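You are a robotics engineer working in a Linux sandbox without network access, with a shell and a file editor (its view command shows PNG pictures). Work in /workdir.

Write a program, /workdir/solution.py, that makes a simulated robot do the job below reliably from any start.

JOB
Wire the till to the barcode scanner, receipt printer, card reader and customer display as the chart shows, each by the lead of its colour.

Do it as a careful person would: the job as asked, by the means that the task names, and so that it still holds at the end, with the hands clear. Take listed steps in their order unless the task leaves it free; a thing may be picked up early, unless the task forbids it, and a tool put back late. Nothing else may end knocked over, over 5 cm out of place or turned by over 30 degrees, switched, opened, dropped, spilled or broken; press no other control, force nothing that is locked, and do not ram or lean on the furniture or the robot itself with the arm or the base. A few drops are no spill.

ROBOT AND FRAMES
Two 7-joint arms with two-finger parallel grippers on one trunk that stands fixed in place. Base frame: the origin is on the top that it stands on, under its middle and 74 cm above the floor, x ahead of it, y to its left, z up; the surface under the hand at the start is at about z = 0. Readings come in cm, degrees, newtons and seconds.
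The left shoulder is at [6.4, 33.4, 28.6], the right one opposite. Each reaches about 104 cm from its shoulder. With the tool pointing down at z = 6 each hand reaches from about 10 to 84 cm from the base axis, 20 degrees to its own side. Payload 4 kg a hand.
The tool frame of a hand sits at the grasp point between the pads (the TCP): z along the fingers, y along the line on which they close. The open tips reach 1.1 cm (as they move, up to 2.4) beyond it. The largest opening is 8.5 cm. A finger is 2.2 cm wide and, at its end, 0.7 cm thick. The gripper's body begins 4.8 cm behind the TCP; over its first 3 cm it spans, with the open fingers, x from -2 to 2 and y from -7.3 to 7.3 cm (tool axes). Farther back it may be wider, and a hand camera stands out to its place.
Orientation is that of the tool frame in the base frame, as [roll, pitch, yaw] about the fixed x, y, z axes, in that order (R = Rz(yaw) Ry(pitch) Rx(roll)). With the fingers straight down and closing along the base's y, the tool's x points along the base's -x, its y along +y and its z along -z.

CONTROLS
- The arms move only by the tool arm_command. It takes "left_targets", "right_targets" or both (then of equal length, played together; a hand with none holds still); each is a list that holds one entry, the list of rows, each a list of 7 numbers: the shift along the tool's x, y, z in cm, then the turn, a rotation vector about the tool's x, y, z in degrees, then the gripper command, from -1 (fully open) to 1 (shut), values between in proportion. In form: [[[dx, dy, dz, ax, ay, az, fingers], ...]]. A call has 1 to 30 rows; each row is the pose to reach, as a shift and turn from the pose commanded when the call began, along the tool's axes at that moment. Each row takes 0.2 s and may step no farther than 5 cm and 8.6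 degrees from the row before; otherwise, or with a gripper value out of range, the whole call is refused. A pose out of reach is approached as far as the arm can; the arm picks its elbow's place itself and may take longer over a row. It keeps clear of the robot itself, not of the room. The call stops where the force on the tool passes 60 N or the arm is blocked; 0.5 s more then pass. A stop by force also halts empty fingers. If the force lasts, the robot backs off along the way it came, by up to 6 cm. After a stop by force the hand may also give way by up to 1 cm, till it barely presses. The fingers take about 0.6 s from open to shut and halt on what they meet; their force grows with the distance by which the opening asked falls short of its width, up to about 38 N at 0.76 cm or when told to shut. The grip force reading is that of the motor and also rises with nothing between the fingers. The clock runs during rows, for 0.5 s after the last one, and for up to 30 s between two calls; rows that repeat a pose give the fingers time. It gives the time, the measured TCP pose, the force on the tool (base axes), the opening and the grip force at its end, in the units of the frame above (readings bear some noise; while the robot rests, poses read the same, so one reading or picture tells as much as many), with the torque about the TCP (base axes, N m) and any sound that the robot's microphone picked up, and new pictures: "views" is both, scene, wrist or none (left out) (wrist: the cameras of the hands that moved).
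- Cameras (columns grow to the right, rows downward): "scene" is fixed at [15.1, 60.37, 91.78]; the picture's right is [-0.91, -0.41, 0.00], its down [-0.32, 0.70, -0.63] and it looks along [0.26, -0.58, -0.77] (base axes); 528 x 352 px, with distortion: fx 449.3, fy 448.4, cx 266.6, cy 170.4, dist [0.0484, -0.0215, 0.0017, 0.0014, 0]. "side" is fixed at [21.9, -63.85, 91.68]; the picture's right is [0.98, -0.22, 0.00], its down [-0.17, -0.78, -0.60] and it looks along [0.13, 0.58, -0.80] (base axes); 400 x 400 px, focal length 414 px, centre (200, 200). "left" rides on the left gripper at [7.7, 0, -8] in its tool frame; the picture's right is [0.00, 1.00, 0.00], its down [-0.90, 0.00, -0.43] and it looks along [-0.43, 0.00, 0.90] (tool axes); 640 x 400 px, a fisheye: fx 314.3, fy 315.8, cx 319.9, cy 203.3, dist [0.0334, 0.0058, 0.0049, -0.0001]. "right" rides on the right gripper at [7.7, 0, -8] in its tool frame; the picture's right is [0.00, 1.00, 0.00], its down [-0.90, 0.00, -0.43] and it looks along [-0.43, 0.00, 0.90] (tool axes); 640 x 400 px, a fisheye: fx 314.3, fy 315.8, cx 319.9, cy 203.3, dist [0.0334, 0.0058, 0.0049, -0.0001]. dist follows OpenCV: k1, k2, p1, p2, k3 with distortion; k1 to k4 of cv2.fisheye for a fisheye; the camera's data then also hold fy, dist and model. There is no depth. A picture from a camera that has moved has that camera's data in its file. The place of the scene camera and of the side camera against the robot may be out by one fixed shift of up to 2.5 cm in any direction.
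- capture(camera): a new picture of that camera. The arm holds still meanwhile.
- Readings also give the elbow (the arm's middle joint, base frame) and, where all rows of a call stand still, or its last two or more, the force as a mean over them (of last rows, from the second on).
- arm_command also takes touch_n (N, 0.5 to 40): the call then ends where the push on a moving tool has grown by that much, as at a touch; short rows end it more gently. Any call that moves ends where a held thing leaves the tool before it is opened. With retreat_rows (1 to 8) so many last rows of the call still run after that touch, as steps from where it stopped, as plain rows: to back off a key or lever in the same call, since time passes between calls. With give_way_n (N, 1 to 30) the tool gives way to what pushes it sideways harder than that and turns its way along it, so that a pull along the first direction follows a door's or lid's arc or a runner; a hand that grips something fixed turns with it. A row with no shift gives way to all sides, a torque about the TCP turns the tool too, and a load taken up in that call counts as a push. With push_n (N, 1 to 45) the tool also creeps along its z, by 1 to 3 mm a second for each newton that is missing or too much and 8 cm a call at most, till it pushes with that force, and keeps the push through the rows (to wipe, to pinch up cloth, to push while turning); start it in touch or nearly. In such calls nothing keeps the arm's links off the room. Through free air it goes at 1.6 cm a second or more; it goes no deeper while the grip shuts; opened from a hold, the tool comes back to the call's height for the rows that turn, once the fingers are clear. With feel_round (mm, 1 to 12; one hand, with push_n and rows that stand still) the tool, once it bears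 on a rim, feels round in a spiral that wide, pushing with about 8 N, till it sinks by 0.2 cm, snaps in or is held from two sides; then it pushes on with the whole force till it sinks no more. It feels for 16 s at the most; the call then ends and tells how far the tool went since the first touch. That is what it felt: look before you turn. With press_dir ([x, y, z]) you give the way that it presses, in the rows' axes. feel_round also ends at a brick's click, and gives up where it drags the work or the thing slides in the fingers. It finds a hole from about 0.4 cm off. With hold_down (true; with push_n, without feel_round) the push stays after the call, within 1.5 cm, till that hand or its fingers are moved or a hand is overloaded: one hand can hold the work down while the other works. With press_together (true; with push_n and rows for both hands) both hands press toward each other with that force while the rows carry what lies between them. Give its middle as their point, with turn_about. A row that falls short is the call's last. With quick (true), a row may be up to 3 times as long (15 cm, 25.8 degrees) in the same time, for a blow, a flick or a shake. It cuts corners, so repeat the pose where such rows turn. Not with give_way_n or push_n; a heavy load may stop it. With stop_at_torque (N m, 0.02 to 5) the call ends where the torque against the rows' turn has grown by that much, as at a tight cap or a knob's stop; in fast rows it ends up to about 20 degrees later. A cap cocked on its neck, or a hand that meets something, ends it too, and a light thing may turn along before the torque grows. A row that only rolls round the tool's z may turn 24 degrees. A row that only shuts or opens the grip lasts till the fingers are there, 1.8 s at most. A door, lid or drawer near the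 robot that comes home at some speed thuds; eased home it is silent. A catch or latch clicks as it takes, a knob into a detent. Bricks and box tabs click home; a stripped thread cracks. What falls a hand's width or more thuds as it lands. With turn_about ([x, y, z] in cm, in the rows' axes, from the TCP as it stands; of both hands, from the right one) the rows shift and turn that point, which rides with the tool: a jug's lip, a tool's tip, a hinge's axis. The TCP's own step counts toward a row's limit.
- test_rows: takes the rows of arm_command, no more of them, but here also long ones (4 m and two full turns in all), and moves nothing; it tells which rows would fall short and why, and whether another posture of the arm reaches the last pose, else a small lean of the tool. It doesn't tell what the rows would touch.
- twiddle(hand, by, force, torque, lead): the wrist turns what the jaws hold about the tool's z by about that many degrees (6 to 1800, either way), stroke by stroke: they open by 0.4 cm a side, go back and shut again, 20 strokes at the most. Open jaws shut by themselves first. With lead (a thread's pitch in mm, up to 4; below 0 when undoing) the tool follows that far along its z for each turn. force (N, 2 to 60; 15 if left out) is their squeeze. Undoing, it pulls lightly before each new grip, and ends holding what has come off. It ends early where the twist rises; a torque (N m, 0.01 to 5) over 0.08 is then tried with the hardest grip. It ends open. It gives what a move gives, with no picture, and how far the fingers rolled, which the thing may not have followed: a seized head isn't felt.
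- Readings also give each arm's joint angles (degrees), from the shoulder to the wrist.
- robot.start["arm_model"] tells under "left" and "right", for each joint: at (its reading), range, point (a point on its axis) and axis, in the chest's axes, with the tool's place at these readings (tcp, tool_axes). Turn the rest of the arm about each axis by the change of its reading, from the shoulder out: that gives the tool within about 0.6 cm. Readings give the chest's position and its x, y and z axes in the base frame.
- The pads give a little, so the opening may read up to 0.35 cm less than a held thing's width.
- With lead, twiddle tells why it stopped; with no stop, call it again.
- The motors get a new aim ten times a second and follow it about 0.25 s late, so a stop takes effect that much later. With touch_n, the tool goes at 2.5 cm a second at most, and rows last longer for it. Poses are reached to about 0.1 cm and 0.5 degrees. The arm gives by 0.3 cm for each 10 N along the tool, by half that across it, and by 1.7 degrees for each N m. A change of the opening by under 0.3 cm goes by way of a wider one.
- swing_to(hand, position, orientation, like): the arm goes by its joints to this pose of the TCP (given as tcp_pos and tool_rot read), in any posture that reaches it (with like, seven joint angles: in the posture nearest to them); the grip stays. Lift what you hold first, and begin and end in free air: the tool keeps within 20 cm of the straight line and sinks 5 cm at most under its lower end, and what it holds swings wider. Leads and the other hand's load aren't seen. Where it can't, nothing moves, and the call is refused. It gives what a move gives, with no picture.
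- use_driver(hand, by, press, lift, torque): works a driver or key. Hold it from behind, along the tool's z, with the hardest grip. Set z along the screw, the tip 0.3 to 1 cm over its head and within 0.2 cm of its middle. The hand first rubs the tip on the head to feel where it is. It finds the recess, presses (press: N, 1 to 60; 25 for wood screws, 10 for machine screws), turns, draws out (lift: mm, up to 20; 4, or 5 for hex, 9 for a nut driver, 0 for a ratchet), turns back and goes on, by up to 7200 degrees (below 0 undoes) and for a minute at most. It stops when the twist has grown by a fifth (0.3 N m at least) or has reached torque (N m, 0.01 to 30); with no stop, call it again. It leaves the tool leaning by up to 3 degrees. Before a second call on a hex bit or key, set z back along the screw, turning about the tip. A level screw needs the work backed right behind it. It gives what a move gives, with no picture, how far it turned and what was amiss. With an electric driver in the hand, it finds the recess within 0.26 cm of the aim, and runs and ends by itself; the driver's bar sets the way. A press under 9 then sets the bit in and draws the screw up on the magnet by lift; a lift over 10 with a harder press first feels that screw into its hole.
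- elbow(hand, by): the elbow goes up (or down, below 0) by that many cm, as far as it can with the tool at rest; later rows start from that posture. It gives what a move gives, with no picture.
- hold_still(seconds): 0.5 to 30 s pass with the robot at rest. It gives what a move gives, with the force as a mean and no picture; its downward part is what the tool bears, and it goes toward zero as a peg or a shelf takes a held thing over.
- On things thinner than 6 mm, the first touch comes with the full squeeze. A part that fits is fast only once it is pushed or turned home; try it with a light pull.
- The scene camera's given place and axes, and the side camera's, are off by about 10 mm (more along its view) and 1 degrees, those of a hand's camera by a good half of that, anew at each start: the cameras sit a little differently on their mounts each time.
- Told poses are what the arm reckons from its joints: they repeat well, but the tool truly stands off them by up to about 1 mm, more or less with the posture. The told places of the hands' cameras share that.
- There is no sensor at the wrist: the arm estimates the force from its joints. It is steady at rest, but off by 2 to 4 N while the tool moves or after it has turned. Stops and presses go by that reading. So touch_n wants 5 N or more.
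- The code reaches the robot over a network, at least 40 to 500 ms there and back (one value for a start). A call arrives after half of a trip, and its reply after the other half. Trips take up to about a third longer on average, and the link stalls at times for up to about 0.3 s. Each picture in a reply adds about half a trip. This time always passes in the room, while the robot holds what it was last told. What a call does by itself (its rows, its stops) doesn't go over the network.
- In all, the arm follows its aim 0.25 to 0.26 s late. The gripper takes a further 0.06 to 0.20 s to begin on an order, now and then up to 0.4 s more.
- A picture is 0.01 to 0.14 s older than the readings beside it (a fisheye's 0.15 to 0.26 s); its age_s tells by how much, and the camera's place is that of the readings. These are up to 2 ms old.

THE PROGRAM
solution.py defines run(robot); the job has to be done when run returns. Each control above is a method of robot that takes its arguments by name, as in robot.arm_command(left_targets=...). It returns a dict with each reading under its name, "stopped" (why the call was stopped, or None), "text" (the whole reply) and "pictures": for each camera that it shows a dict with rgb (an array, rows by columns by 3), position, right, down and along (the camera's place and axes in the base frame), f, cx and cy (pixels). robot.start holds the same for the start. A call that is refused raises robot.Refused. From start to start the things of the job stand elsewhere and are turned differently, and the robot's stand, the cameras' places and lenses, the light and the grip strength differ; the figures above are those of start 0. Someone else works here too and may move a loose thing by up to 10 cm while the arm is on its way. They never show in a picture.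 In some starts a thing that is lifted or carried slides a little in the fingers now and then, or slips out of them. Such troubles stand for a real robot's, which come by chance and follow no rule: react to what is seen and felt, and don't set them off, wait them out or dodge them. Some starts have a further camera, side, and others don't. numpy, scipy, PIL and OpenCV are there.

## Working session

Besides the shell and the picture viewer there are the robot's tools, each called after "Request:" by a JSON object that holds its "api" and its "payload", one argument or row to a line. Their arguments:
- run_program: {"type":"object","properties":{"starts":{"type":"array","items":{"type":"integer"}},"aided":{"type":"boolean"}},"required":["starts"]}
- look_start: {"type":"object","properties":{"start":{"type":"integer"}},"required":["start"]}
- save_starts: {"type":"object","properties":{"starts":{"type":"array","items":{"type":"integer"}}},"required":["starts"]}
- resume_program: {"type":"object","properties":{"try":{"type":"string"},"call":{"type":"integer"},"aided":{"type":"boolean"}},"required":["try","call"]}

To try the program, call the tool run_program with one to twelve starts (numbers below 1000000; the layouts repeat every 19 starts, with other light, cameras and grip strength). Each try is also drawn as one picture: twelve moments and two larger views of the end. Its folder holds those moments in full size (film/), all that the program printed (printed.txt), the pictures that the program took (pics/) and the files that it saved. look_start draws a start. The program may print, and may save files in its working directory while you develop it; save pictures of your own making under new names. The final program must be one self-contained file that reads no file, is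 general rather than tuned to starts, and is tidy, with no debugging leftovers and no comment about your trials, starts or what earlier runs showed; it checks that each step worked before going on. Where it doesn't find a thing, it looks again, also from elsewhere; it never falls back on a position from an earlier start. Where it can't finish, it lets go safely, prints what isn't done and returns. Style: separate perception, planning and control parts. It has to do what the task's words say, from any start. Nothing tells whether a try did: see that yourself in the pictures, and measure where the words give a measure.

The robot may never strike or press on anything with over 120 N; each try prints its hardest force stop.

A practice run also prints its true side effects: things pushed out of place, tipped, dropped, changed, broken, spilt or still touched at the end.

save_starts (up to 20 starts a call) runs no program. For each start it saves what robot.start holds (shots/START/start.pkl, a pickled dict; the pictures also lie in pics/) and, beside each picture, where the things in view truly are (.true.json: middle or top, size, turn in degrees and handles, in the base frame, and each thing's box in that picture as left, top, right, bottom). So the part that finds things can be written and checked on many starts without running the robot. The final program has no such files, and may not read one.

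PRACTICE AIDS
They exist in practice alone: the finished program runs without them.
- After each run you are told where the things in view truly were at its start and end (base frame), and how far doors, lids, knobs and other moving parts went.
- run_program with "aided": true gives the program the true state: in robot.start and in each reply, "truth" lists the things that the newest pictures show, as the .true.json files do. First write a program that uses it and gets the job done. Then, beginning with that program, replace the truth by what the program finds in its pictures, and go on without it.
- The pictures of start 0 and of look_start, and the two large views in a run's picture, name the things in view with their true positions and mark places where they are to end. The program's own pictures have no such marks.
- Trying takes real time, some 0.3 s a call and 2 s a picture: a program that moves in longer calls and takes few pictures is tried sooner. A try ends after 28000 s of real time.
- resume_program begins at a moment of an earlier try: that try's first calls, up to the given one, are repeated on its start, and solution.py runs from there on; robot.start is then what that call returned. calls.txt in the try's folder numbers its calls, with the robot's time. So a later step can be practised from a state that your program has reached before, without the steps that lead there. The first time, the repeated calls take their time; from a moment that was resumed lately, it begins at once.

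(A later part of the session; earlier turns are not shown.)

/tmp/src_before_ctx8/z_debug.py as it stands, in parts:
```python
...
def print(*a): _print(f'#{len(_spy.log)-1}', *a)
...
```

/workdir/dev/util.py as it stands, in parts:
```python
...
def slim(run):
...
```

```bash
cd /workdir; cat dev/calls.py | head -30; cat dev/pics.py; python dev/calls.py 20s68 326 362; grep -n "" runs/020_start68/printed.txt | sed -n 1,200p | cut -c1-170 | tail -120 | head -70
```

```text
from util import *
# calls.py run a b
L=slim(sys.argv[1])
for i in range(int(sys.argv[2]),min(len(L),int(sys.argv[3])+1)):
    r=L[i]; n,kw=r['call']; h=kw.get('hand') or ('left' if 'left_targets' in kw else 'right')
    o={k:v for k,v in kw.items() if k in('touch_n','push_n','views','feel_round') and v!='none'}
    print(i,f"{r['time']:.1f}",n[:5],h[0],len(kw.get(h+'_targets',[[]])[0]),np.round(r[h+'_tcp_pos'],1),round(tool_heading(tp(r,h))),'w',r[h+'_width'],'F',r[h+'_contact_force'],o or '',r.get('heard') or '',(r['stopped'] or '')[:60])
from util import *
# pics.py run cols scale calls...
L=slim(sys.argv[1]); cols=int(sys.argv[2]); sc=float(sys.argv[3]); ims=[]
ids=[int(a) for a in sys.argv[4:] if '-' not in a]+[i for a in sys.argv[4:] if '-' in a for i in range(int(a.split('-')[0]),min(len(L),int(a.split('-')[1])+1))]
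for i in sorted(ids):
    for h,p in L[i]['pictures'].items():
        if not os.path.exists(p['file']): continue
        im=cv2.imread(p['file'])
        if h in HANDS: im=im[::-1,::-1]
        im=cv2.resize((255*(im/255)**.8).astype(np.uint8),(int(640*sc),int(400*sc)),interpolation=cv2.INTER_CUBIC if sc>1 else cv2.INTER_AREA)
        cv2.putText(im,f'#{i} {h}',(5,18),0,0.6,(0,255,255),2); ims.append(im)
montage(ims,cols)
326 748.6 swing l 0 [31.4 24.2 23.9] 11 w 2.82 F [0.3, -1.0, 0.3]   
327 751.2 swing l 0 [29.  35.5 26. ] 23 w 2.82 F [0.1, -1.0, -0.2]   
328 754.0 swing l 0 [24. 58. 30.] 45 w 2.82 F [2.1, -0.2, -1.0]   
329 760.6 swing r 0 [ 23.8 -37.2  27. ] 47 w 1.47 F [1.2, 1.1, 3.3]   
330 773.1 swing r 0 [23.7  4.5 21. ] -40 w 1.47 F [-0.1, 1.4, 0.3]   
331 777.2 swing r 0 [23.5 25.4 18. ] -83 w 1.47 F [0.2, 1.0, 0.6]   
332 778.9 arm_c r 2 [23.5 25.3 18. ] -83 w 1.47 F [0.6, 1.5, 1.0] {'views': 'wrist'}  
333 782.8 arm_c r 8 [23.  29.5  8.5] -83 w 2.4 F [-0.2, 1.0, 1.1]   
334 784.1 arm_c r 2 [23.  29.5  8.5] -83 w 2.4 F [0.0, 0.9, 1.3] {'views': 'wrist'}  
335 786.8 arm_c r 3 [23.1 29.5 18. ] -83 w 2.4 F [-0.5, 1.5, -0.9]   
336 788.1 swing r 0 [23.2 28.8 18. ] -83 w 2.4 F [1.4, 1.4, 1.4]   
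337 790.4 arm_c r 7 [23.1 28.7  5.8] -83 w 2.4 F [-0.9, 1.4, 1.2]   
338 793.0 arm_c r 9 [23.2 28.8  2.5] -83 w 2.4 F [0.4, -1.3, 0.1] {'touch_n': 10.0}  
339 794.4 arm_c r 1 [23.2 28.8  2.5] -83 w 1.6 F [0.3, -1.0, 0.2]   
340 795.8 arm_c r 1 [23.2 28.8  2.5] -83 w 1.6 F [0.3, -1.1, 0.2]   
341 797.1 arm_c r 2 [23.2 28.8  3.8] -83 w 1.6 F [0.0, 0.1, -0.5] {'touch_n': 9.0}  
342 798.9 arm_c r 2 [23.2 28.7  5.7] -83 w 1.6 F [0.8, 0.3, 0.1] {'touch_n': 9.0}  
343 801.9 arm_c r 7 [18.7 30.8  5.5] -83 w 1.6 F [5.9, 0.0, -1.0] {'touch_n': 9.0}  
344 803.0 arm_c r 8 [18.6 30.8  5.4] -83 w 1.6 F [7.2, -0.4, -0.2] {'touch_n': 8.0}  
345 805.3 arm_c r 1 [18.9 30.8  5.3] -83 w 2.82 F [2.1, -2.0, -0.5]   
346 806.3 arm_c r 2 [18.5 30.8  6.5] -83 w 2.85 F [4.0, -2.7, -0.8]   
347 808.0 arm_c r 3 [18.3 30.9 18. ] -83 w 2.85 F [-0.4, 0.1, -1.2]  pop 
348 809.6 swing r 0 [18.1 27.7 18. ] -83 w 2.82 F [0.4, -0.3, 0.2]   
349 811.0 arm_c r 2 [18.1 27.7 18. ] -83 w 2.82 F [-0.3, 0.2, 0.1] {'views': 'wrist'}  
350 816.1 swing r 0 [16.5 26.5 18. ] -108 w 2.82 F [-0.3, -0.4, -0.5]   
351 817.5 arm_c r 2 [16.5 26.5 18. ] -108 w 2.82 F [-0.1, -0.4, -0.6] {'views': 'wrist'}  
352 820.8 arm_c r 8 [16.7 26.9 16.9] -108 w 3.2 F [0.9, -0.3, 0.5]   
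353 822.3 arm_c r 1 [16.7 26.9 18. ] -108 w 3.2 F [0.5, -0.7, -0.8]   
354 823.6 swing r 0 [16.6 26.4 18. ] -108 w 3.2 F [0.3, 0.9, -0.2]   
355 824.8 arm_c r 2 [16.6 26.4 18. ] -108 w 3.2 F [0.2, 1.0, 0.1] {'views': 'wrist'}  
356 828.0 arm_c r 8 [16.8 26.9 16.9] -108 w 3.2 F [-0.6, -0.4, -0.5]   
357 829.0 arm_c r 1 [16.8 26.9 16.8] -108 w 3.2 F [-1.4, -0.7, 0.0]   
358 830.4 arm_c r 1 [16.8 26.9 16.8] -108 w 3.2 F [-1.4, -0.8, 0.0]   
359 831.5 swing r 0 [16.5 26.4 18. ] -108 w 3.2 F [0.4, -0.3, 1.1]   
360 832.7 arm_c r 2 [16.5 26.4 18. ] -108 w 3.2 F [0.1, 0.3, 0.7] {'views': 'wrist'}  
361 835.7 arm_c r 8 [16.8 26.9 16.7] -108 w 3.2 F [0.8, 0.5, -0.5]   
362 836.8 arm_c r 1 [16.8 26.9 17. ] -108 w 3.2 F [0.9, 0.5, -0.5]   
71:#214 ('red', 'device') [23.9 -1.7  0.6] 80 0.93 ('left', 7.9)
72:#222   grip [-1.3 -0.   0. ] 2.45 0.29 width 1.73
73:#229   sight True [40.44 46.72  2.77] 5.0 [40.47 46.77  2.79] 5.1
74:#232   slip [-0.2   6.92] 1.66
75:#232   SETBACK the red plug has slipped in the fingers
76:#234   put away [34.2 41.   0.6]
77:#240 ('red', 'device') [34.2 41.   0.6] 5 0.72 ('left', 5.2)
78:#248   grip [-0.3  0.  -0. ] 3.3 0.0 width 1.73
79:#252   sight True [40.47 46.77  2.79] 5.1 [40.49 46.81  2.79] 5.2
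80:#255   slip [0.06 0.74] 1.66
81:#255   line up [ 0.01  0.03 -0.    0.    0.   -0.  ]
82:      #258 arm_command snap None
83:#258   push {'push_n': 20.0} [ 1.56  0.02  0.   -0.2   0.   -0.19] [-4.5, -0.9, 1.8] snap
84:#262   check ('red', 'device') -0.02
85:#262 ('blue', 'till') [26.6 25.5  0.7] -98 0.81 ('right', 5.0)
86:#272   shift 0.21 [27.8 31.7  2.4] [33.5 33.7  2.4] right 0.96
87:#277   grip [-6.4  0.2 -3. ] 1.6 0.07 width 0.29
88:#282 ('blue', 'till') [27.5 31.4  0.7] -158 0.72 ('right', 3.0)
89:#285   shift 0.23 [34.2 34.2  2.4] [32.  45.   2.4] left 0.96
90:#294   grip [-7.4 -0.4 12. ] 1.6 0.0 width 0.29
91:#299 ('blue', 'till') [32.3 37.6  0.7] -90 0.72 ('left', 12.4)
92:#311   grip [-0.4  0.   0. ] 3.2 0.0 width 1.6
93:#315   sight True [42.89 12.9   2.82] -0.1 [42.94 12.92  2.82] -0.1
94:#318   slip [-0.09  0.92] 1.6
95:#318   line up [ 0.1  -0.01 -0.    0.    0.   -0.  ]
96:      #321 arm_command snap None
97:#321   push {'push_n': 20.0} [-0.23 -0.01 -0.    0.2   1.2  -0.25] [-20.5, -0.6, 4.9] snap
98:#325   check ('blue', 'till') -0.16
99:#325 ('blue', 'device') [23.1 29.3  0.7] -83 0.94 ('right', 5.8)
100:#334   shift 0.14 [23.2 28.8  2.5] [17.6 31.1  2.5] right 0.97
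101:#340   grip [ 0.6  0.  -0. ] 2.35 0.02 width 1.6
102:#346 ('blue', 'device') [17.6 31.7  0.7] -83 0.72 ('right', 3.5)
103:      #347 arm_command pop None
104:#349   stale [(array([17.8, 30.3,  0.7]), -108, 0.97)]
105:#349 ('blue', 'device') [17.8 30.3  0.7] -108 0.97 ('right', 4.1)
106:#352   SETBACK the right hand was held up on its way
107:#353 ('blue', 'device') [17.8 30.2  0.7] -108 0.97 ('right', 3.8)
108:#356   SETBACK the right hand was held up on its way
109:#357 ('blue', 'device') [17.8 30.2  0.7] -108 0.97 ('right', 3.8)
110:#361   SETBACK the right hand was held up on its way
111:#362 ('blue', 'device') [17.8 30.2  0.7] -108 0.97 ('right', 3.8)
112:#366   SETBACK the right hand was held up on its way
113:#367 ('blue', 'device') [17.8 30.2  0.7] -108 0.97 ('right', 3.8)
114:#371   SETBACK the right hand was held up on its way
115:#372 ('blue', 'device') [17.8 30.2  0.7] -108 0.97 ('right', 4.3)
116:#375   SETBACK the right hand was held up on its way
117:#376 ('blue', 'device') [17.8 30.2  0.7] -108 0.97 ('right', 4.2)
118:#380   SETBACK the right hand was held up on its way
119:#381 ('blue', 'device') [17.8 30.2  0.7] -108 0.97 ('right', 4.2)
120:#385   SETBACK the right hand was held up on its way
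121:#386 ('blue', 'device') [17.8 30.2  0.7] -108 0.97 ('right', 4.0)
122:#390   SETBACK the right hand was held up on its way
123:#391 ('blue', 'device') [17.8 30.2  0.7] -108 0.97 ('right', 6.7)
124:#395   SETBACK the right hand was held up on its way
125:#396 ('blue', 'device') [17.8 30.2  0.7] -108 0.96 ('right', 4.1)
126:#400   SETBACK the right hand was held up on its way
127:#401 ('blue', 'device') [17.8 30.2  0.7] -108 0.97 ('right', 4.0)
128:#405   SETBACK the right hand was held up on its way
129:#406 ('blue', 'device') [17.8 30.2  0.7] -108 0.97 ('right', 6.7)
130:#410   SETBACK the right hand was held up on its way
131:#411 ('blue', 'device') [17.8 30.2  0.7] -108 0.97 ('right', 4.1)
132:#414   SETBACK the right hand was held up on its way
133:#415 ('blue', 'device') [17.8 30.2  0.7] -108 0.97 ('right', 4.0)
134:#419   SETBACK the right hand was held up on its way
135:#420 ('blue', 'device') [17.8 30.2  0.7] -108 0.97 ('right', 6.7)
136:#424   SETBACK the right hand was held up on its way
137:#425 ('blue', 'device') [17.8 30.2  0.7] -108 0.96 ('right', 4.1)
138:#429   SETBACK the right hand was held up on its way
139:#430 ('blue', 'device') [17.8 30.2  0.7] -108 0.97 ('right', 4.0)
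140:#434   SETBACK the right hand was held up on its way
```

```bash
cd /workdir; python dev/pics.py 20s68 2 0.9 325 332 334 349 351 355; python - <<'E'
import sys; sys.path.insert(0,'dev')
from util import *
L=slim('20s68')
for i in (340,343,344,345,346,347,352,356):
    r=L[i]; print(i, r['right_joint angles'], r['right_elbow'], r['left_joint angles'], r['left_elbow'], r['left_tcp_pos']); print('   ', r.get('text','')[:100])
print(L[352].keys())
E
```

```text
340 [71.4, 61.4, -7.0, 58.2, 7.1, 60.8, 18.4] [18.31, 1.79, 48.79] [-122.8, 28.0, -97.5, 105.1, -151.9, -80.2, -25.9] [-5.41, 48.39, 65.99] [24.01, 58.04, 29.99]
    time: 795.8
left_tcp_pos: [24.01, 58.04, 29.99]
left_tool_rot: [-180.0, -0.1, -134.9]
left_contact_f
343 [76.1, 60.6, -6.9, 54.0, 7.2, 65.9, 14.3] [15.3, 2.39, 49.3] [-122.8, 28.0, -97.5, 105.1, -151.9, -80.2, -25.9] [-5.41, 48.39, 65.99] [24.01, 58.04, 29.99]
    time: 801.9
left_tcp_pos: [24.01, 58.04, 29.99]
left_tool_rot: [-180.0, -0.1, -134.9]
left_contact_f
344 [76.2, 60.8, -6.9, 53.9, 7.2, 65.8, 14.3] [15.29, 2.47, 49.19] [-122.8, 28.0, -97.5, 105.1, -151.9, -80.2, -25.9] [-5.41, 48.39, 65.99] [24.01, 58.04, 29.99]
    time: 803.0
left_tcp_pos: [24.01, 58.04, 29.99]
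left_tool_rot: [-180.0, -0.1, -134.9]
left_contact_f
345 [76.1, 60.8, -6.8, 53.9, 7.3, 65.9, 14.3] [15.29, 2.47, 49.19] [-122.8, 28.0, -97.5, 105.1, -151.9, -80.2, -25.9] [-5.41, 48.39, 65.99] [24.01, 58.04, 29.99]
    time: 805.3
left_tcp_pos: [24.01, 58.04, 29.99]
left_tool_rot: [-180.0, -0.1, -134.9]
left_contact_f
346 [76.2, 59.8, -7.1, 53.9, 7.2, 66.6, 14.4] [15.22, 2.09, 49.8] [-122.8, 28.0, -97.5, 105.1, -151.9, -80.2, -25.9] [-5.41, 48.39, 65.99] [24.01, 58.04, 29.99]
    time: 806.3
left_tcp_pos: [24.01, 58.04, 29.99]
left_tool_rot: [-180.0, -0.1, -134.9]
left_contact_f
347 [76.4, 54.0, -7.9, 44.5, 6.6, 81.7, 15.1] [14.52, -0.09, 53.41] [-122.8, 28.0, -97.5, 105.1, -151.9, -80.2, -25.9] [-5.41, 48.39, 65.99] [24.01, 58.04, 29.99]
    time: 808.0
left_tcp_pos: [24.01, 58.04, 29.99]
left_tool_rot: [-180.0, -0.1, -134.9]
left_contact_f
352 [77.4, 47.3, -5.5, 60.1, 4.4, 72.7, -10.7] [13.29, -3.0, 57.08] [-122.8, 28.0, -97.5, 105.1, -151.9, -80.2, -25.9] [-5.41, 48.39, 65.99] [24.01, 58.04, 29.99]
    time: 820.8
left_tcp_pos: [24.01, 58.04, 29.99]
left_tool_rot: [-180.0, -0.1, -134.9]
left_contact_f
356 [77.3, 47.4, -5.5, 60.0, 4.4, 72.7, -10.6] [13.3, -2.9, 57.09] [-122.8, 28.0, -97.5, 105.1, -151.9, -80.2, -25.9] [-5.41, 48.39, 65.99] [24.01, 58.04, 29.99]
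    time: 828.0
left_tcp_pos: [24.01, 58.04, 29.99]
left_tool_rot: [-180.0, -0.1, -134.9]
left_contact_f
dict_keys(['stopped', 'text', 'time', 'left_tcp_pos', 'left_tool_rot', 'left_contact_force', 'left_moment', 'left_width', 'left_finger_force', 'left_joint angles', 'left_elbow', 'right_tcp_pos', 'right_tool_rot', 'right_contact_force', 'right_moment', 'right_width', 'right_finger_force', 'right_joint angles', 'right_elbow', 'right hand out of reach, approached as far as the arm can', "right joints allow a turn about the tool's z of", 'chest position', 'chest axes', 'truth', 'pictures', 'call', 'wall'])
```

View /tmp/a.png

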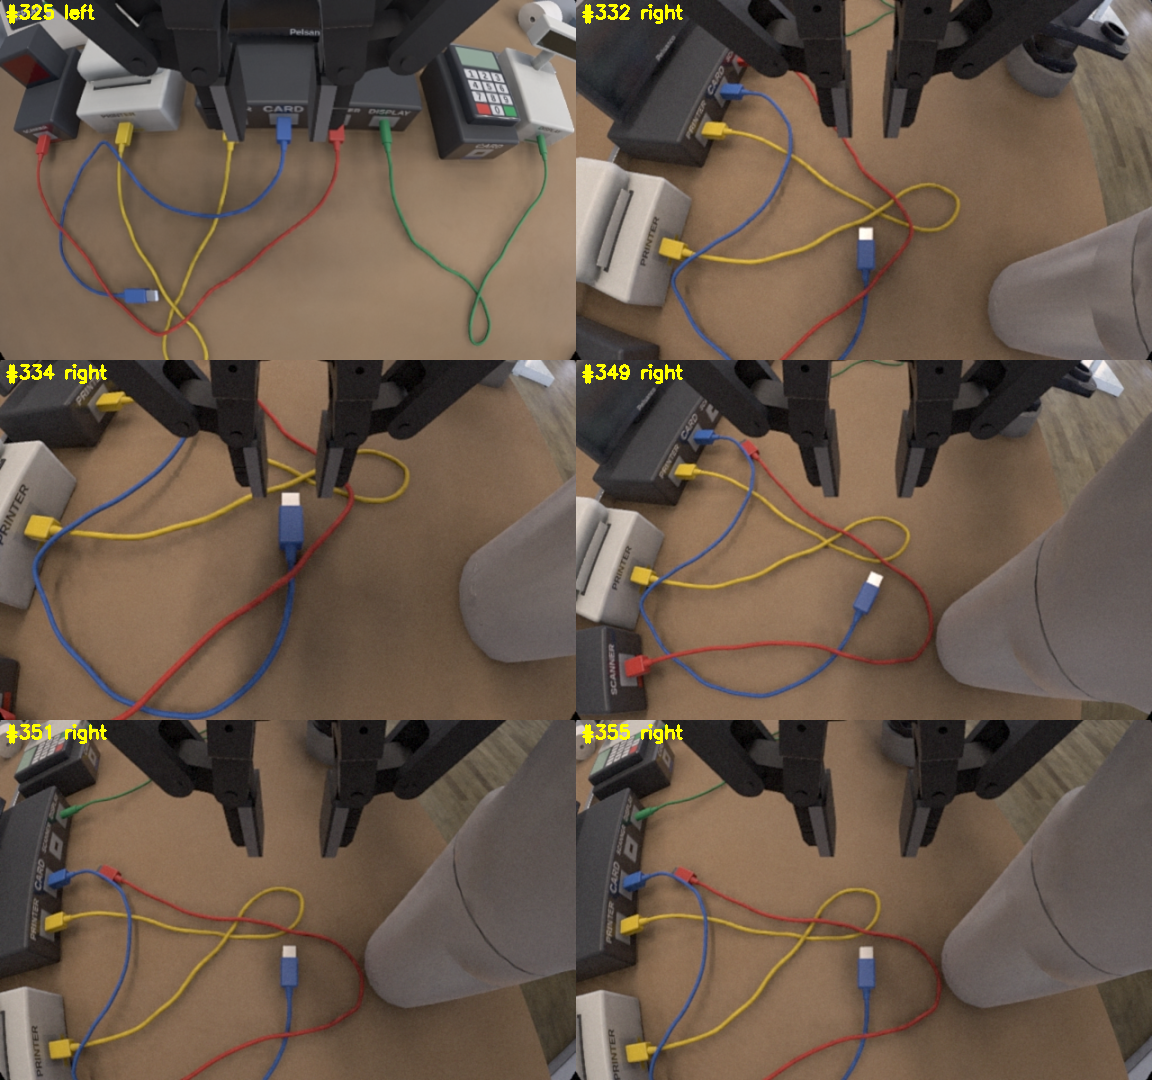

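```bash
cd /workdir; cut -c1-170 runs/020_start59/printed.txt | sed -n 14,110p
```

```text
#37 ('green', 'till') [37.61  7.75  2.84] -45.8 0.05
#37 ('green', 'device') [ 19.93 -12.48   2.8 ] -45.0 0.09
#37 ('yellow', 'till') [28.3  9.5  0.6] 66 0.92 ('right', 7.3)
#52   grip [-0.3  0.  -0. ] 3.3 0.0 width 1.68
#56   sight True [50.12 19.85  2.82] -45.8 [50.1  19.89  2.81] -45.8
#59   slip [-0.08  1.61] 1.72
#59   line up [-0.03  0.02 -0.    0.    0.    0.  ]
      #62 arm_command snap None
#62   push {'push_n': 20.0} [-0.1  -0.    0.07  0.09  1.5   0.72] [-12.4, 14.8, 0.8] snap
#66   check ('yellow', 'till') -0.05
#66 ('yellow', 'device') [33.7  7.5  0.6] 18 0.92 ('left', 9.7)
#77   shift 0.07 [30.8  6.3  2.4] [26.2 10.2  2.4] left 0.93
#81   grip [-2.9  0.   0. ] 2.4 0.0 width 0.65
#87 ('yellow', 'device') [29.  11.2  0.6] 19 0.72 ('left', 6.6)
#96   grip [-0.3  0.   0. ] 3.3 0.0 width 1.68
#100   sight True [60.43 27.89  2.79] -44.9 [60.42 27.9   2.8 ] -44.9
#103   slip [-0.05 -1.93] 1.68
#103   line up [ 0.02 -0.04 -0.    0.    0.    0.  ]
      #106 arm_command snap None
#106   push {'push_n': 20.0} [-0.33  0.07  0.04 -0.4   1.3   0.03] [-17.4, 10.7, 7.6] snap
#110   check ('yellow', 'device') -0.16
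#110 ('green', 'till') [40.7 22.8  0.6] -109 0.94 ('right', 4.1)
#125   grip [-0.4  0.  -0. ] 2.8 0.0 width 1.21
#129   sight True [37.61  7.75  2.84] -45.8 [37.66  7.79  2.83] -45.8
#132   slip [-0.03 -0.61] 1.16
#132   line up [ 0.04  0.16 -0.    0.    0.   -0.  ]
      #135 arm_command snap None
#135   push {'push_n': 20.0} [ 0.4  -0.24 -0.03 -0.11  1.1   0.83] [-14.4, 6.8, 0.2] snap
#139   check ('green', 'till') -0.52
#139 ('green', 'device') [44.3 17.4  0.6] -157 0.94 ('right', 7.0)
#141   rake 0.49 [43.7 15.8  2.6] [39.6 20.   2.6] right 0.95
      #144 arm_command None stopped in row 6 (right hand): the force on the tool changed by as much as was asked; the commanded pose now lies on the row's line, as far al
#147 ('green', 'device') [41.6 20.4  0.6] -157 0.95 ('right', 7.0)
#150   stale [(array([43.5, 16.4,  0.6]), -154, 0.95)]
#150 ('green', 'device') [43.5 16.4  0.6] -154 0.95 ('right', 5.6)
#152   rake 0.49 [42.8 14.7  2.6] [38.6 18.9  2.6] right 0.95
      #155 arm_command None stopped in row 7 (right hand): the force on the tool changed by as much as was asked; the commanded pose now lies on the row's line, as far al
#158 ('green', 'device') [40.6 19.4  0.6] -154 0.95 ('right', 6.8)
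#161   stale [(array([42.5, 13.4,  0.6]), -142, 0.95)]
#161 ('green', 'device') [42.5 13.4  0.6] -142 0.95 ('right', 5.5)
#163   shift 0.72 [39.6 26.   2.4] [43.6 26.7  2.4] right 0.95
#167   grip [ -5.5 -11.6  31.7] 2.4 0.77 width 0.32
#172 ('green', 'device') [34.2 17.9  0. ] -60 0.72 ('left', 5.6)
#182   stale [(array([42.4, 12.9,  0.6]), -143, 0.63)]
#182 ('green', 'device') [42.4 12.9  0.6] -143 0.63 ('left', 5.3)
#184   shift 0.09 [39.2 24.4  2.4] [43.  25.5  2.4] left 0.95
#188   grip [ -4.5 -11.2  37.3] 2.4 0.02 width 0.32
      #189 arm_command None stopped in row 4 (left hand): the force on the tool changed by as much as was asked; the commanded pose now lies on the row's line, as far alo
#192   SETBACK the green lead is caught
#195 search {'green'} [37. 21. 24.]
#197 search {'green'} [53. 36. 24.]
#197 ('green', 'device') [42.4 12.9  0.6] -144 0.84 ('left', 5.7)
#199   shift 0.88 [39.3 25.3  2.4] [43.  26.6  2.4] left 0.95
#203   grip [ -5.  -11.8  42.3] 2.4 0.94 width 0.36
      #204 arm_command None stopped in row 4 (left hand): the force on the tool changed by as much as was asked; the commanded pose now lies on the row's line, as far alo
#207   SETBACK the green lead is caught
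#210 search {'green'} [37. 21. 24.]
#212 search {'green'} [53. 36. 24.]
#220 search {'green'} [21.  6. 24.]
#220 ('green', 'device') [42.7 13.2  0.6] -144 0.66 ('left', 6.7)
#228   shift 1.58 [40.  26.1  2.4] [44.  26.9  2.4] left 0.95
#232   grip [ -6.  -12.1  34.6] 2.4 0.62 width 0.32
      #233 arm_command pop None
#237 ('green', 'device') [33.7 18.1  0. ] -60 0.72 ('left', 5.6)
#240   stale [(array([35.7, 11.8,  0.6]), -83, 0.94)]
#240 ('green', 'device') [35.7 11.8  0.6] -83 0.94 ('left', 3.5)
#248   grip [-0.7  0.  -0. ] 2.8 0.0 width 1.21
#252   sight True [ 19.93 -12.48   2.8 ] -45.0 [ 19.97 -12.42   2.79] -45.2
#255   slip [0.11 0.62] 1.16
#255   line up [ 0.05  0.09 -0.    0.    0.    0.  ]
      #258 arm_command snap None
#258   push {'push_n': 20.0} [ 0.08  0.04 -0.03  0.3   1.3  -0.43] [-12.8, 16.1, 1.7] snap
#262   check ('green', 'device') 0.03
#262 ('blue', 'till') [37.6 23.6  0.7] -119 0.9 ('right', 4.3)
#274   shift 0.1 [37.4 23.3  2.5] [34.5 18.   2.5] right 0.97
#280   grip [ 0.6  0.  -0. ] 3.2 0.07 width 1.6
#286 ('blue', 'till') [34.7 18.5  0.7] -119 0.72 ('right', 1.6)
#295   grip [-0.4 -0.  -0. ] 3.2 0.0 width 1.6
#299   sight True [45.91 15.88  2.84] -45.8 [45.97 15.82  2.83] -45.8
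#302   slip [-0.06 -1.21] 1.6
#302   line up [ 0.28 -0.01 -0.    0.    0.    0.  ]
      #305 arm_command snap None
#305   push {'push_n': 20.0} [-0.14 -0.02  0.01 -0.01  1.5   0.82] [-10.2, 14.5, -4.2] snap
#309   check ('blue', 'till') -0.35
#309 ('blue', 'device') [41.5 35.6  0.7] -70 0.95 ('left', 5.7)
#324   grip [-0.7  0.  -0. ] 3.2 0.05 width 1.6
#329   sight True [29.55 -2.89  2.8 ] -45.3 [29.55 -2.85  2.81] -45.3
#332   slip [0.14 0.04] 1.6
#332   line up [ 0.04  0.05 -0.    0.    0.    0.  ]
      #335 arm_command snap None
#335   push {'push_n': 20.0} [ 0.06  0.05 -0.04  0.1   1.   -0.27] [-14.5, 14.5, 6.1] snap
#339   check ('blue', 'device') 0.01
#339 ('red', 'till') [35.  34.7  0.6] 62 0.92 ('left', 6.5)
#343   shift 0.09 [33.3 31.4  2.4] [33.4 37.4  2.4] left 0.94
#347   grip [-3.4  0.1 -3. ] 1.6 0.07 width 0.24
#353 ('red', 'till') [35.1 40.4  0.6] 62 0.72 ('left', 5.8)
#362   grip [-0.4 -0.   0. ] 2.45 0.0 width 1.72
```

```bash
cd /workdir; python dev/pics.py 20s59 2 0.9 $(python - <<'E'
import sys; sys.path.insert(0,'dev')
from util import *
L=slim('20s59')
ids=[i for i,r in enumerate(L) if r['pictures']]
a=[i for i in ids if 178<=i<=200][-3:]+ids[-4:-1]
print(*a)
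E
); python dev/calls.py 20s59 184 198
```

```text
184 478.6 arm_c l 2 [39.2 10.5 18. ] -143 w 2.87 F [-0.7, -2.3, 0.2] {'views': 'wrist'}  
185 481.8 swing l 0 [39.2 24.4 18. ] -105 w 2.87 F [-0.2, -2.3, 0.8]   
186 483.8 arm_c l 7 [39.1 24.4  5.7] -105 w 2.4 F [-1.0, -1.5, 1.2]   
187 486.2 arm_c l 9 [39.1 24.5  2.4] -105 w 2.4 F [0.6, -0.7, 0.0] {'touch_n': 10.0}  
188 487.5 arm_c l 1 [39.1 24.5  2.4] -105 w 0.32 F [0.4, 0.1, -1.1]   
189 489.2 arm_c l 4 [39.5 25.7  3.1] -105 w 0.32 F [-1.4, -4.0, 1.5] {'touch_n': 9.0}  stopped in row 4 (left hand): the force on the tool changed 
190 490.7 arm_c l 4 [39.5 25.7  2.5] -105 w 0.32 F [-1.7, -5.7, 0.2] {'touch_n': 8.0}  
191 492.6 arm_c l 1 [39.5 25.6  2.6] -105 w 1.51 F [-1.2, -0.6, -0.6]   
192 493.7 arm_c l 2 [39.6 25.9  5.7] -105 w 1.51 F [0.6, -0.1, -2.0]   
193 495.1 arm_c l 4 [39.6 25.9 18. ] -105 w 1.51 F [-0.5, -0.1, -1.2]   
194 499.6 swing l 0 [36.9 21.  24. ] -46 w 1.51 F [0.2, 1.4, -1.8]   
195 500.6 arm_c l 2 [36.9 21.  24. ] -46 w 1.51 F [0.6, 0.9, -1.3] {'views': 'wrist'}  
196 505.0 swing l 0 [52.7 36.3 24. ] -46 w 1.51 F [0.2, 0.3, -1.5]   
197 506.0 arm_c l 2 [52.7 36.3 24. ] -46 w 1.51 F [0.0, 0.9, -1.7] {'views': 'wrist'}  
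198 512.7 swing l 0 [39.2 10.5 18. ] -144 w 1.51 F [-0.5, -1.1, -1.2]   
```

View /tmp/a.png

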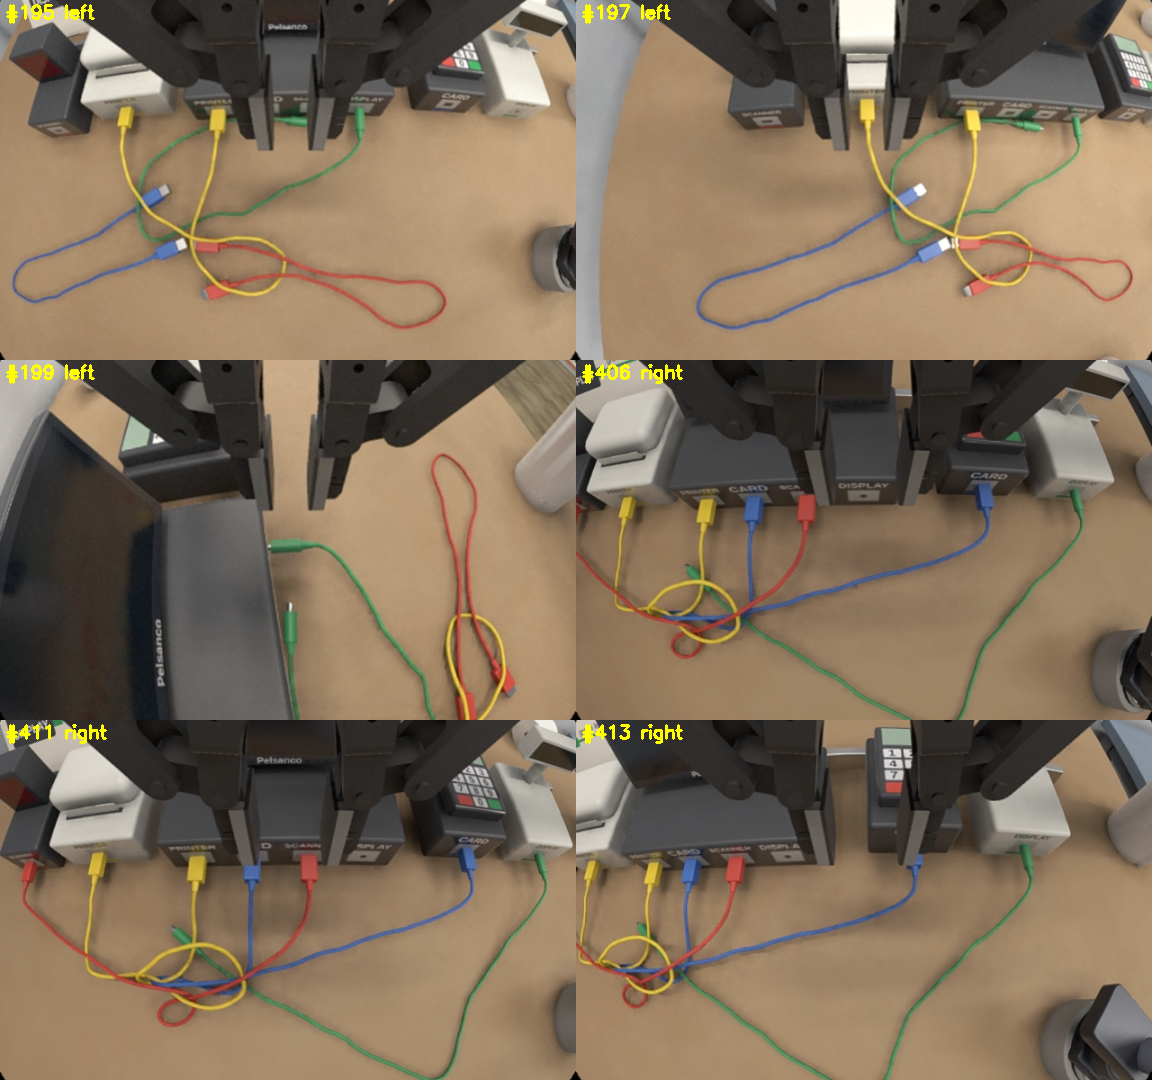

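```bash
cd /workdir; cat src/c_sockets.py; cat dev/util.py | head -60; cat dev/tplan.py | head -40; tail -22 runs/020_start59/printed.txt | cut -c1-200
```

```text
# ======================================================================================
# Perception: sockets and their labels
# ======================================================================================

TINTS = {"red": (0.98, -0.2), "yellow": (0.16, -0.99), "blue": (-0.43, 0.9), "green": (-0.78, -0.62)}


@dataclass(eq=False)
class Socket:
    """A socket: the middle of its hole, and the heading along which a plug goes in."""
    p: np.ndarray
    heading: float
    shape: Shape
    error: float = np.inf       # how unsure the place is
    tint: np.ndarray = None     # the chroma of the band under the socket against the body's
    views: list = field(default_factory=list, repr=False)

    @property
    def stripe(self):
        """The colour under a device's socket; the till's have none."""
        strength, colour = max((self.tint @ TINTS[c], c) for c in COLOURS if SHAPES[c] == self.shape)
        return colour if strength > 0.22 else None

    def face(self, u, v):
        """Points of the front, u to the right of the hole and v above it."""
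        return self.p - np.asarray(u)[..., None] * leftward(self.heading) + np.asarray(v)[..., None] * UP


def face_hits(view, rays, p, heading):
    """Where rays meet the upright plane through p: to the right of p and above it."""
    normal = ahead(heading)
    hits = view.pose.p - p + rays * ((p - view.pose.p) @ normal / np.maximum(rays @ normal, 1e-3))[:, None]
    return -hits @ leftward(heading), hits[:, 2]


def face_pattern(shape, u, v, soft):
    """How much of each point is plate, hole and stripe, with the edges softened as in a picture."""
    def box(width, height, middle=0.0):
        return ((ndtr((u + width / 2) / soft[0]) - ndtr((u - width / 2) / soft[0]))
                * (ndtr((v - middle + height / 2) / soft[1]) - ndtr((v - middle - height / 2) / soft[1])))

    if shape.round:
        r = np.hypot(u, v) + 1e-6
        hole = ndtr((shape.hole[0] / 2 - r) / (np.hypot(soft[0] * u, soft[1] * v) / r + 1e-6))
    else:
        hole = box(*shape.hole)
    return box(*PLATE), hole, box(*STRIPE)


class FacePatch:
    """The pixels of one view round a socket, to be explained by the socket's pattern."""

    def __init__(self, view, socket, us, vs, usable):
        uv = view.project(socket.face(*grid(np.linspace(*us, 5), np.linspace(*vs, 5)).T))
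        size = np.array(view.rgb.shape[1::-1])
        low, high = np.clip(uv.min(0), 0, size).astype(int), np.clip(uv.max(0) + 1, 0, size).astype(int)
        pixels = grid(np.arange(low[0], high[0]), np.arange(low[1], high[1]))
        rays = view.rays(pixels)
        u, v = face_hits(view, rays, socket.p, socket.heading)
        inside = (u > us[0]) & (u < us[1]) & (v > vs[0]) & (v < vs[1])
        keep = inside & (usable[pixels[:, 1], pixels[:, 0]] > 0.99)
        self.view, self.rays, self.u, self.v = view, rays[keep], u[keep], v[keep]
        self.rgb = view.rgb[pixels[keep, 1], pixels[keep, 0]].astype(float)
        self.share = keep.sum() / max(inside.sum(), 1)
        per_cm = view.project(socket.face([0.1, 0.0], [0.0, 0.1])) - view.project(socket.p)
        self.soft = 0.1 / np.linalg.norm(per_cm, axis=1)
        self.weight = np.ones(len(self.rays))

    def explain(self, p, heading, shape):
        """The best colours of body, plate, hole and stripe, and what they leave unexplained."""
        plate, hole, stripe = face_pattern(shape, *face_hits(self.view, self.rays, p, heading), self.soft)
        body, plate = 1.0 - plate - stripe, plate - hole
        basis = np.column_stack([body, plate, hole, stripe, body * self.u, body * self.v,
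                                 plate * self.u, plate * self.v, plate * self.u ** 2 / 3])
        weighted = basis * self.weight[:, None]
        colours = np.linalg.solve(weighted.T @ basis + 1e-3 * np.eye(basis.shape[1]), weighted.T @ self.rgb)
        return colours[:4], self.rgb - basis @ colours

    def misfit(self, p, heading, shape):
        return self.explain(p, heading, shape)[1].mean(axis=1) * np.sqrt(self.weight)

    def reweigh(self, p, heading, shape):
        size = np.linalg.norm(self.explain(p, heading, shape)[1], axis=1)
        self.weight = 1.0 / (1.0 + (size / (3.5 * np.median(size) + 1.0)) ** 2)

    def contrast(self, p, heading, shape):
        """How much darker than the plate the hole is: as a ratio, and against the unexplained rest."""
        colours, rest = self.explain(p, heading, shape)
        plate, hole = colours[1].mean(), colours[2].mean()
        near = (np.abs(self.u) < 1.9) & (np.abs(self.v) < 1.4)
        noise = np.sqrt(np.average(rest.mean(axis=1) ** 2, weights=self.weight * near + 1e-9))
        return hole / max(plate, 1.0), (plate - hole) / max(noise, 1.0)


def fit_face(patches, socket, spread, rounds=2):
    """The socket moved to fit the patches; spread says how far it may be off (x, y, z, heading)."""
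    def placed(step):
        return socket.p + step[:3], socket.heading + step[3], socket.shape

    def misfit(step):
        return np.concatenate([patch.misfit(*placed(step)) / 12.0 for patch in patches] + [step / spread])

    step = np.zeros(4)
    for _ in range(rounds):
        for patch in patches:
            patch.reweigh(*placed(step))
        step = least_squares(misfit, step, x_scale=[0.1, 0.1, 0.1, 3.0], method="lm", max_nfev=40,
                             ftol=1e-3, xtol=1e-3).x
    return replace(socket, p=placed(step)[0], heading=float(placed(step)[1]))


def measure_socket(view, guess):
    """The socket near a guess, with its type and stripe; None if the view shows none there."""
    socket = guess
    for attempt in range(2):
        patch = FacePatch(view, socket, (-2.1, 2.1), (-2.4, 1.42), view.free)
        if patch.share < 0.7 or len(patch.rays) < 120:
            return None
        shape = guess.shape if guess.views else min(
            (FLAT, BLOCK, BARREL), key=lambda s: np.abs(patch.misfit(socket.p, socket.heading, s)).sum())
        socket = replace(socket, p=np.r_[socket.p[:2], SOCKET_HEIGHT], shape=shape)
        socket = fit_face([patch], socket, np.array([2.0, 2.0, 0.03, 30.0]))
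        ratio, clarity = patch.contrast(socket.p, socket.heading, shape)
        if ratio > 0.72 or clarity < (4.5, 6.5)[attempt] or np.linalg.norm(socket.p - guess.p) > 1.2:
            return None
    body, plate, _, stripe = np.maximum(patch.explain(socket.p, socket.heading, shape)[0], 0.0)
    logs = np.log((stripe + 8.0) / (body + 8.0))
    error = 0.3 * np.hypot(*patch.soft) / patch.share ** 2 * (1.0 + 10.0 / clarity)
    socket = replace(socket, error=error, tint=logs[[0, 2]] - logs[1], views=[view])
    return socket if socket.stripe or body.mean() < 0.75 * plate.mean() else None


def socket_guesses(view, count=24):
    """Dark spots on grey that look most like a socket when taken to be at the sockets' height."""
    pitch = 0.12
    plane = view.plane(SOCKET_HEIGHT, 45.0, pitch)
    uv = view.project(plane)
    light = remap(view.light, uv)
    spot = blur(light, 0.6 / pitch) - blur(light, 0.2 / pitch)
    peaks = (spot == ndimage.maximum_filter(spot, 11)) & (spot > 0.05) & (remap(view.free, uv) > 0.99)
    spots = plane[peaks]
    grey = np.linalg.norm(view.sample(blur(view.chroma, 3.0), spots) + view.camera.desk, axis=1) < 0.3
    spots = spots[grey & (np.linalg.norm(spots - view.pose.p, axis=1) < 55.0)]
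    if not len(spots):
        return []
    u, v = grid(np.arange(-2.0, 2.01, 0.25), np.arange(-2.25, 1.41, 0.2)).T
    bearing = np.degrees(np.arctan2(*(spots - view.pose.p)[:, 1::-1].T))
    best = [(-1.0, None)] * len(spots)
    for skew in np.arange(-63.0, 64.0, 9.0):
        headings = np.radians(bearing + skew)
        right = np.column_stack([np.sin(headings), -np.cos(headings), np.zeros(len(spots))])
        rgb = view.sample(view.rgb, spots[:, None] + u[:, None] * right[:, None] + v[:, None] * UP)
        for shape in (FLAT, BLOCK, BARREL):
            plate, hole, stripe = face_pattern(shape, u, v, (0.13, 0.2))
            basis = np.column_stack([1.0 - plate - stripe, plate - hole, hole, stripe, u, v])
            colours = np.linalg.pinv(basis) @ rgb
            rest = (rgb - basis @ colours).mean(axis=2).std(axis=1)
            score = (colours[:, 1] - colours[:, 2]).mean(axis=1) / (rest + 2.0)
            best = [(s, Socket(p, b + skew, shape)) if s > old[0] else old
                    for s, p, b, old in zip(score, spots, bearing, best)]
    return [guess for score, guess in sorted(best, key=lambda b: -b[0])[:count] if score > 2.5]


def find_sockets(view):
    found = []
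    for guess in socket_guesses(view):
        if all(np.linalg.norm(guess.p - s.p) > 3.5 for s in found):
            socket = measure_socket(view, guess)
            if socket is not None and socket.error < 0.3:
                found.append(socket)
    return found


def measure_between_fingers(view, socket, held):
    """The socket's place from what shows of it above a held plug; None if its hole isn't there."""
    usable = cv2.erode(view.free * (view.any_colour < 0.5) * (1.0 - silhouette(view, held, 1.04)), np.ones((3, 3)))
    patch = FacePatch(view, socket, (-1.3, 1.3), (-0.9, 1.15), usable)
    if len(patch.rays) < 150:
        return None
    starts = (replace(socket, p=socket.p + x * ahead(socket.heading) + y * leftward(socket.heading))
              for x, y in grid(*[np.arange(-0.45, 0.46, 0.15)] * 2))
    start = min(starts, key=lambda s: np.sum(patch.misfit(s.p, s.heading, s.shape) ** 2))
    fitted = fit_face([patch], start, np.array([0.5, 0.5, 0.001, 0.01]))
    ratio, clarity = patch.contrast(fitted.p, fitted.heading, fitted.shape)
    return fitted if ratio < 0.75 and clarity > 4.0 else None


def label_of(socket):
    """The strokes of the word over a socket as an upright little picture, from the best view of it."""
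    u, v = np.meshgrid(np.arange(-2.8, 2.81, 0.06), np.arange(2.8, 1.34, -0.06))
    points = socket.face(u, v)

    def worth(view):
        per_cm = view.project(socket.face([0.1, 0.0], [2.0, 2.1])) - view.project(socket.face(0.0, 2.0))
        return abs(np.linalg.det(per_cm)) * view.sees(points).mean() ** 4

    view = max(socket.views, key=worth)
    word, seen = view.sample(view.light, points), view.sees(points)
    word = np.where(seen, word - np.median(word[seen] if seen.any() else word), 0.0)
    light_on_dark = blur(word * np.sign(np.sum(word[6:-6] ** 3)), 1.5)
    return light_on_dark - ndimage.gaussian_filter1d(light_on_dark, 6.0, axis=1)


def likeness(a, b):
    """How alike two words' pictures are, from -1 to 1, allowing for a small shift."""
    return float(cv2.matchTemplate(a[:, 9:-9], b[3:-3, 14:-14], cv2.TM_CCOEFF_NORMED).max())
import sys,pickle,time; sys.path[:0]=['dev']
from sol import *
def tp(r,h): return Pose(np.array(r[h+'_tcp_pos']),Rotation.from_euler('xyz',r[h+'_tool_rot'],degrees=True).as_matrix())
def views(L,h,cam=None):
    R=[r for r in L if r.get('pictures') and h in r['pictures']]
    cam=cam or calibrate_camera([(r['pictures'][h],tp(r,h)) for r in R if r[h+'_width']>8.4][:6])
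    V=[View(r['pictures'][h],cam,r[h+'_width']) for r in R]
    for v,r in zip(V,R): v.reply=r
    return V
def load(run): return pickle.load(open(f'runs/{run}/log.pkl','rb'))
NM={FLAT:'F',BLOCK:'B',BARREL:'O'}
def overlay(v,pl,sc=6,r=42):
    c=np.round(v.project(pl.pose.p)).astype(int); r=int(3.3*314/v.distance(pl.pose.p)); sc=400/(2*r)
    M=np.array([[-sc,0,200+sc*c[0]],[0,-sc,200+sc*c[1]]])
    im=cv2.warpAffine((255*(v.rgb[...,::-1]/255)**.8).astype(np.uint8),M,(400,400),flags=cv2.INTER_CUBIC)
    for part in plug_parts(pl.shape):
        uv=v.project(pl.pose.carry(part))@M[:,:2].T+M[:,2]
        cv2.polylines(im,[cv2.convexHull((uv*16).astype(np.int32))],True,(255,0,255),1,cv2.LINE_AA,4)
    return im
def montage(ims,cols,out='/tmp/a.png'):
    ims=list(ims)
    while len(ims)%cols: ims.append(np.zeros_like(ims[0]))
    cv2.imwrite(out,np.vstack([np.hstack(ims[i:i+cols]) for i in range(0,len(ims),cols)]))
import glob,os
def slim(run):
    n,_,s=str(run).partition("s"); d=glob.glob(f"runs/{int(n):03d}_start{s or chr(42)}")[0]
    L=pickle.load(open(d+'/slim.pkl','rb')); files=sorted(glob.glob(d+'/pics/*.png'))
    files=[f for f in files if not os.path.basename(f).startswith('000_')]
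    for i,r in enumerate(L):
        for h,p in r['pictures'].items():
            f=f'{d}/pics/000_{h}.png' if i==0 else files.pop(0)
            assert h in os.path.basename(f),(f,h,i)
            p['file']=f
    return L
def rgbify(L):
    for r in L:
        for p in r['pictures'].values():
            if os.path.exists(p['file']): p['rgb']=cv2.imread(p['file'])[...,::-1].copy()
    return L
def allviews(run):
    L=rgbify(slim(run)); V={}
    for h in HANDS:
        R=[(i,r) for i,r in enumerate(L) if h in r['pictures'] and 'rgb' in r['pictures'][h]]
        if len(R)<2: continue
        cam=calibrate_camera([(r['pictures'][h],tp(r,h)) for i,r in R if r[h+'_width']>8.4][:3])
        for i,r in R:
            v=View(r['pictures'][h],cam,r[h+'_width']); v.reply=r; v.hand=h; V[i]=v
    return L,dict(sorted(V.items()))
from util import *
from tdet import true_plugs
# tplan.py run calls... : what would be planned for each plug shown in those views
def bench_for(L,V,upto=22):
    b=Bench()
    for i,v in V.items():
        if 0<i<=upto: b.note_sockets(v)
    assert b.work_out_wiring(0.1); return b
def set_filled(b,L,i):
    b.filled=set()
    for r in L[:i+1]:
        for c,p,t in true_plugs(r):
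            if abs(p[2]-2.8)<0.15 and abs(t["tilt"]-90)<3 and min(np.linalg.norm(p-r[h+'_tcp_pos']) for h in HANDS)>5:
                port=min([(c,TILL),(c,DEVICE)],key=lambda q:np.linalg.norm(b.ports[q].p-p))
                if np.linalg.norm(b.ports[port].p-p)<3: b.filled.add(port)
def draw_grasp(im,v,g,col,k=1.5):
    for s in(-1,1):
        q=g.frame.carry([(x,s*y,0.3) for x,y in((-1.1,g.opening/2),(1.1,g.opening/2),(1.1,g.opening/2+.75),(-1.1,g.opening/2+.75))])
        cv2.polylines(im,[((v.project(q)+0.5)*k*16-8).astype(np.int32)],True,col,1,cv2.LINE_AA,4)
def draw_plug(im,v,p,col,k=1.5):
    for part in plug_parts(p.shape):
        cv2.polylines(im,[cv2.convexHull(((v.project(p.pose.carry(part))+0.5)*k*16-8).astype(np.int32))],True,col,1,cv2.LINE_AA,4)
if __name__=='__main__':
    ims=[]
    for arg in sys.argv[1:]:
        run,ids=arg.split(':'); L,V=allviews(run); b=bench_for(L,V)
        for i in map(int,ids.split(',')):
            v=V[i]; set_filled(b,L,i); b.plugs=[]; b.note_plugs(v,True)
            now={h:np.array(L[i][h+'_joint angles']) for h in HANDS}
            p=min(b.plugs,key=lambda p:np.linalg.norm(p.pose.p-v.tool.carry([4,0,17])))
            port=b.open_ports(p.colour)[-1]; t=time.time()
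            task=assign(plugging_route(p,b.ports[port]),now); g=task and direct_grasp(b,[v],p)
            m=None if g else plan_manoeuvre(b,p,b.ports[port],now)
            print(run,i,port,p.pose.p.round(1),round(p.score,2),task and task.hand,'direct' if g else '',g and (p.pose.local(g.frame.p)[0].round(2),round(g.opening,2),round(g.crowding,2)),m and ('shift' if m.grasp else 'rake',round(m.cost,2),m.grasp and p.pose.local(m.grasp.frame.p)[0].round(1),m.task.hand,m.route[-1].p.round(1)),round(time.time()-t,1))
            im=cv2.resize((255*(v.rgb[...,::-1]/255)**.8).astype(np.uint8),None,fx=1.5,fy=1.5,interpolation=cv2.INTER_CUBIC)
            if g: draw_grasp(im,v,g,(255,255,255))
            if m:
                if m.grasp: draw_grasp(im,v,m.grasp,(255,255,0))
                draw_plug(im,v,m.result,(255,0,255))
            im=im[::-1,::-1][180:,250:710].copy(); cv2.putText(im,f'{run}#{i}',(5,18),0,0.6,(0,255,255),2); ims.append(im)
#372   push {'push_n': 20.0} [-0.3   0.04  0.04 -0.31  1.1   0.53] [-14.5, 13.2, 9.6] snap
#376   check ('red', 'till') 0.07
#376 ('red', 'device') [39.7 37.8  0.6] 88 0.93 ('left', 6.6)
#385   grip [-0.4  0.  -0. ] 3.3 0.0 width 1.68
#389   sight True [67.65 38.23  2.81] -44.5 [67.61 38.23  2.81] -44.4
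#392   slip [-0.13 -1.21] 1.72
#392   line up [-0.   -0.01 -0.    0.    0.    0.  ]
      #395 arm_command snap None
#395   push {'push_n': 20.0} [ 1.58  0.16  0.06 -0.1   0.5   0.11] [-3.6, 3.3, 0.6] snap
#399   check ('red', 'device') -0.21
#403   check ('blue', 'device') 0.08
#403   check ('green', 'device') 0.08
#406   check ('yellow', 'till') -0.28
#406   check ('blue', 'till') -0.36
#406   check ('green', 'till') None
#411   check ('red', 'till') 0.16
#411   check ('green', 'till') None
#413   check ('green', 'till') None
#420   check ('yellow', 'device') -0.18
#420   check ('red', 'device') -0.19
#420 Not done: the green lead isn't seen to be home in the till
wall 3081 cpu 217 sim 1052.8 calls 421 pics 75
```

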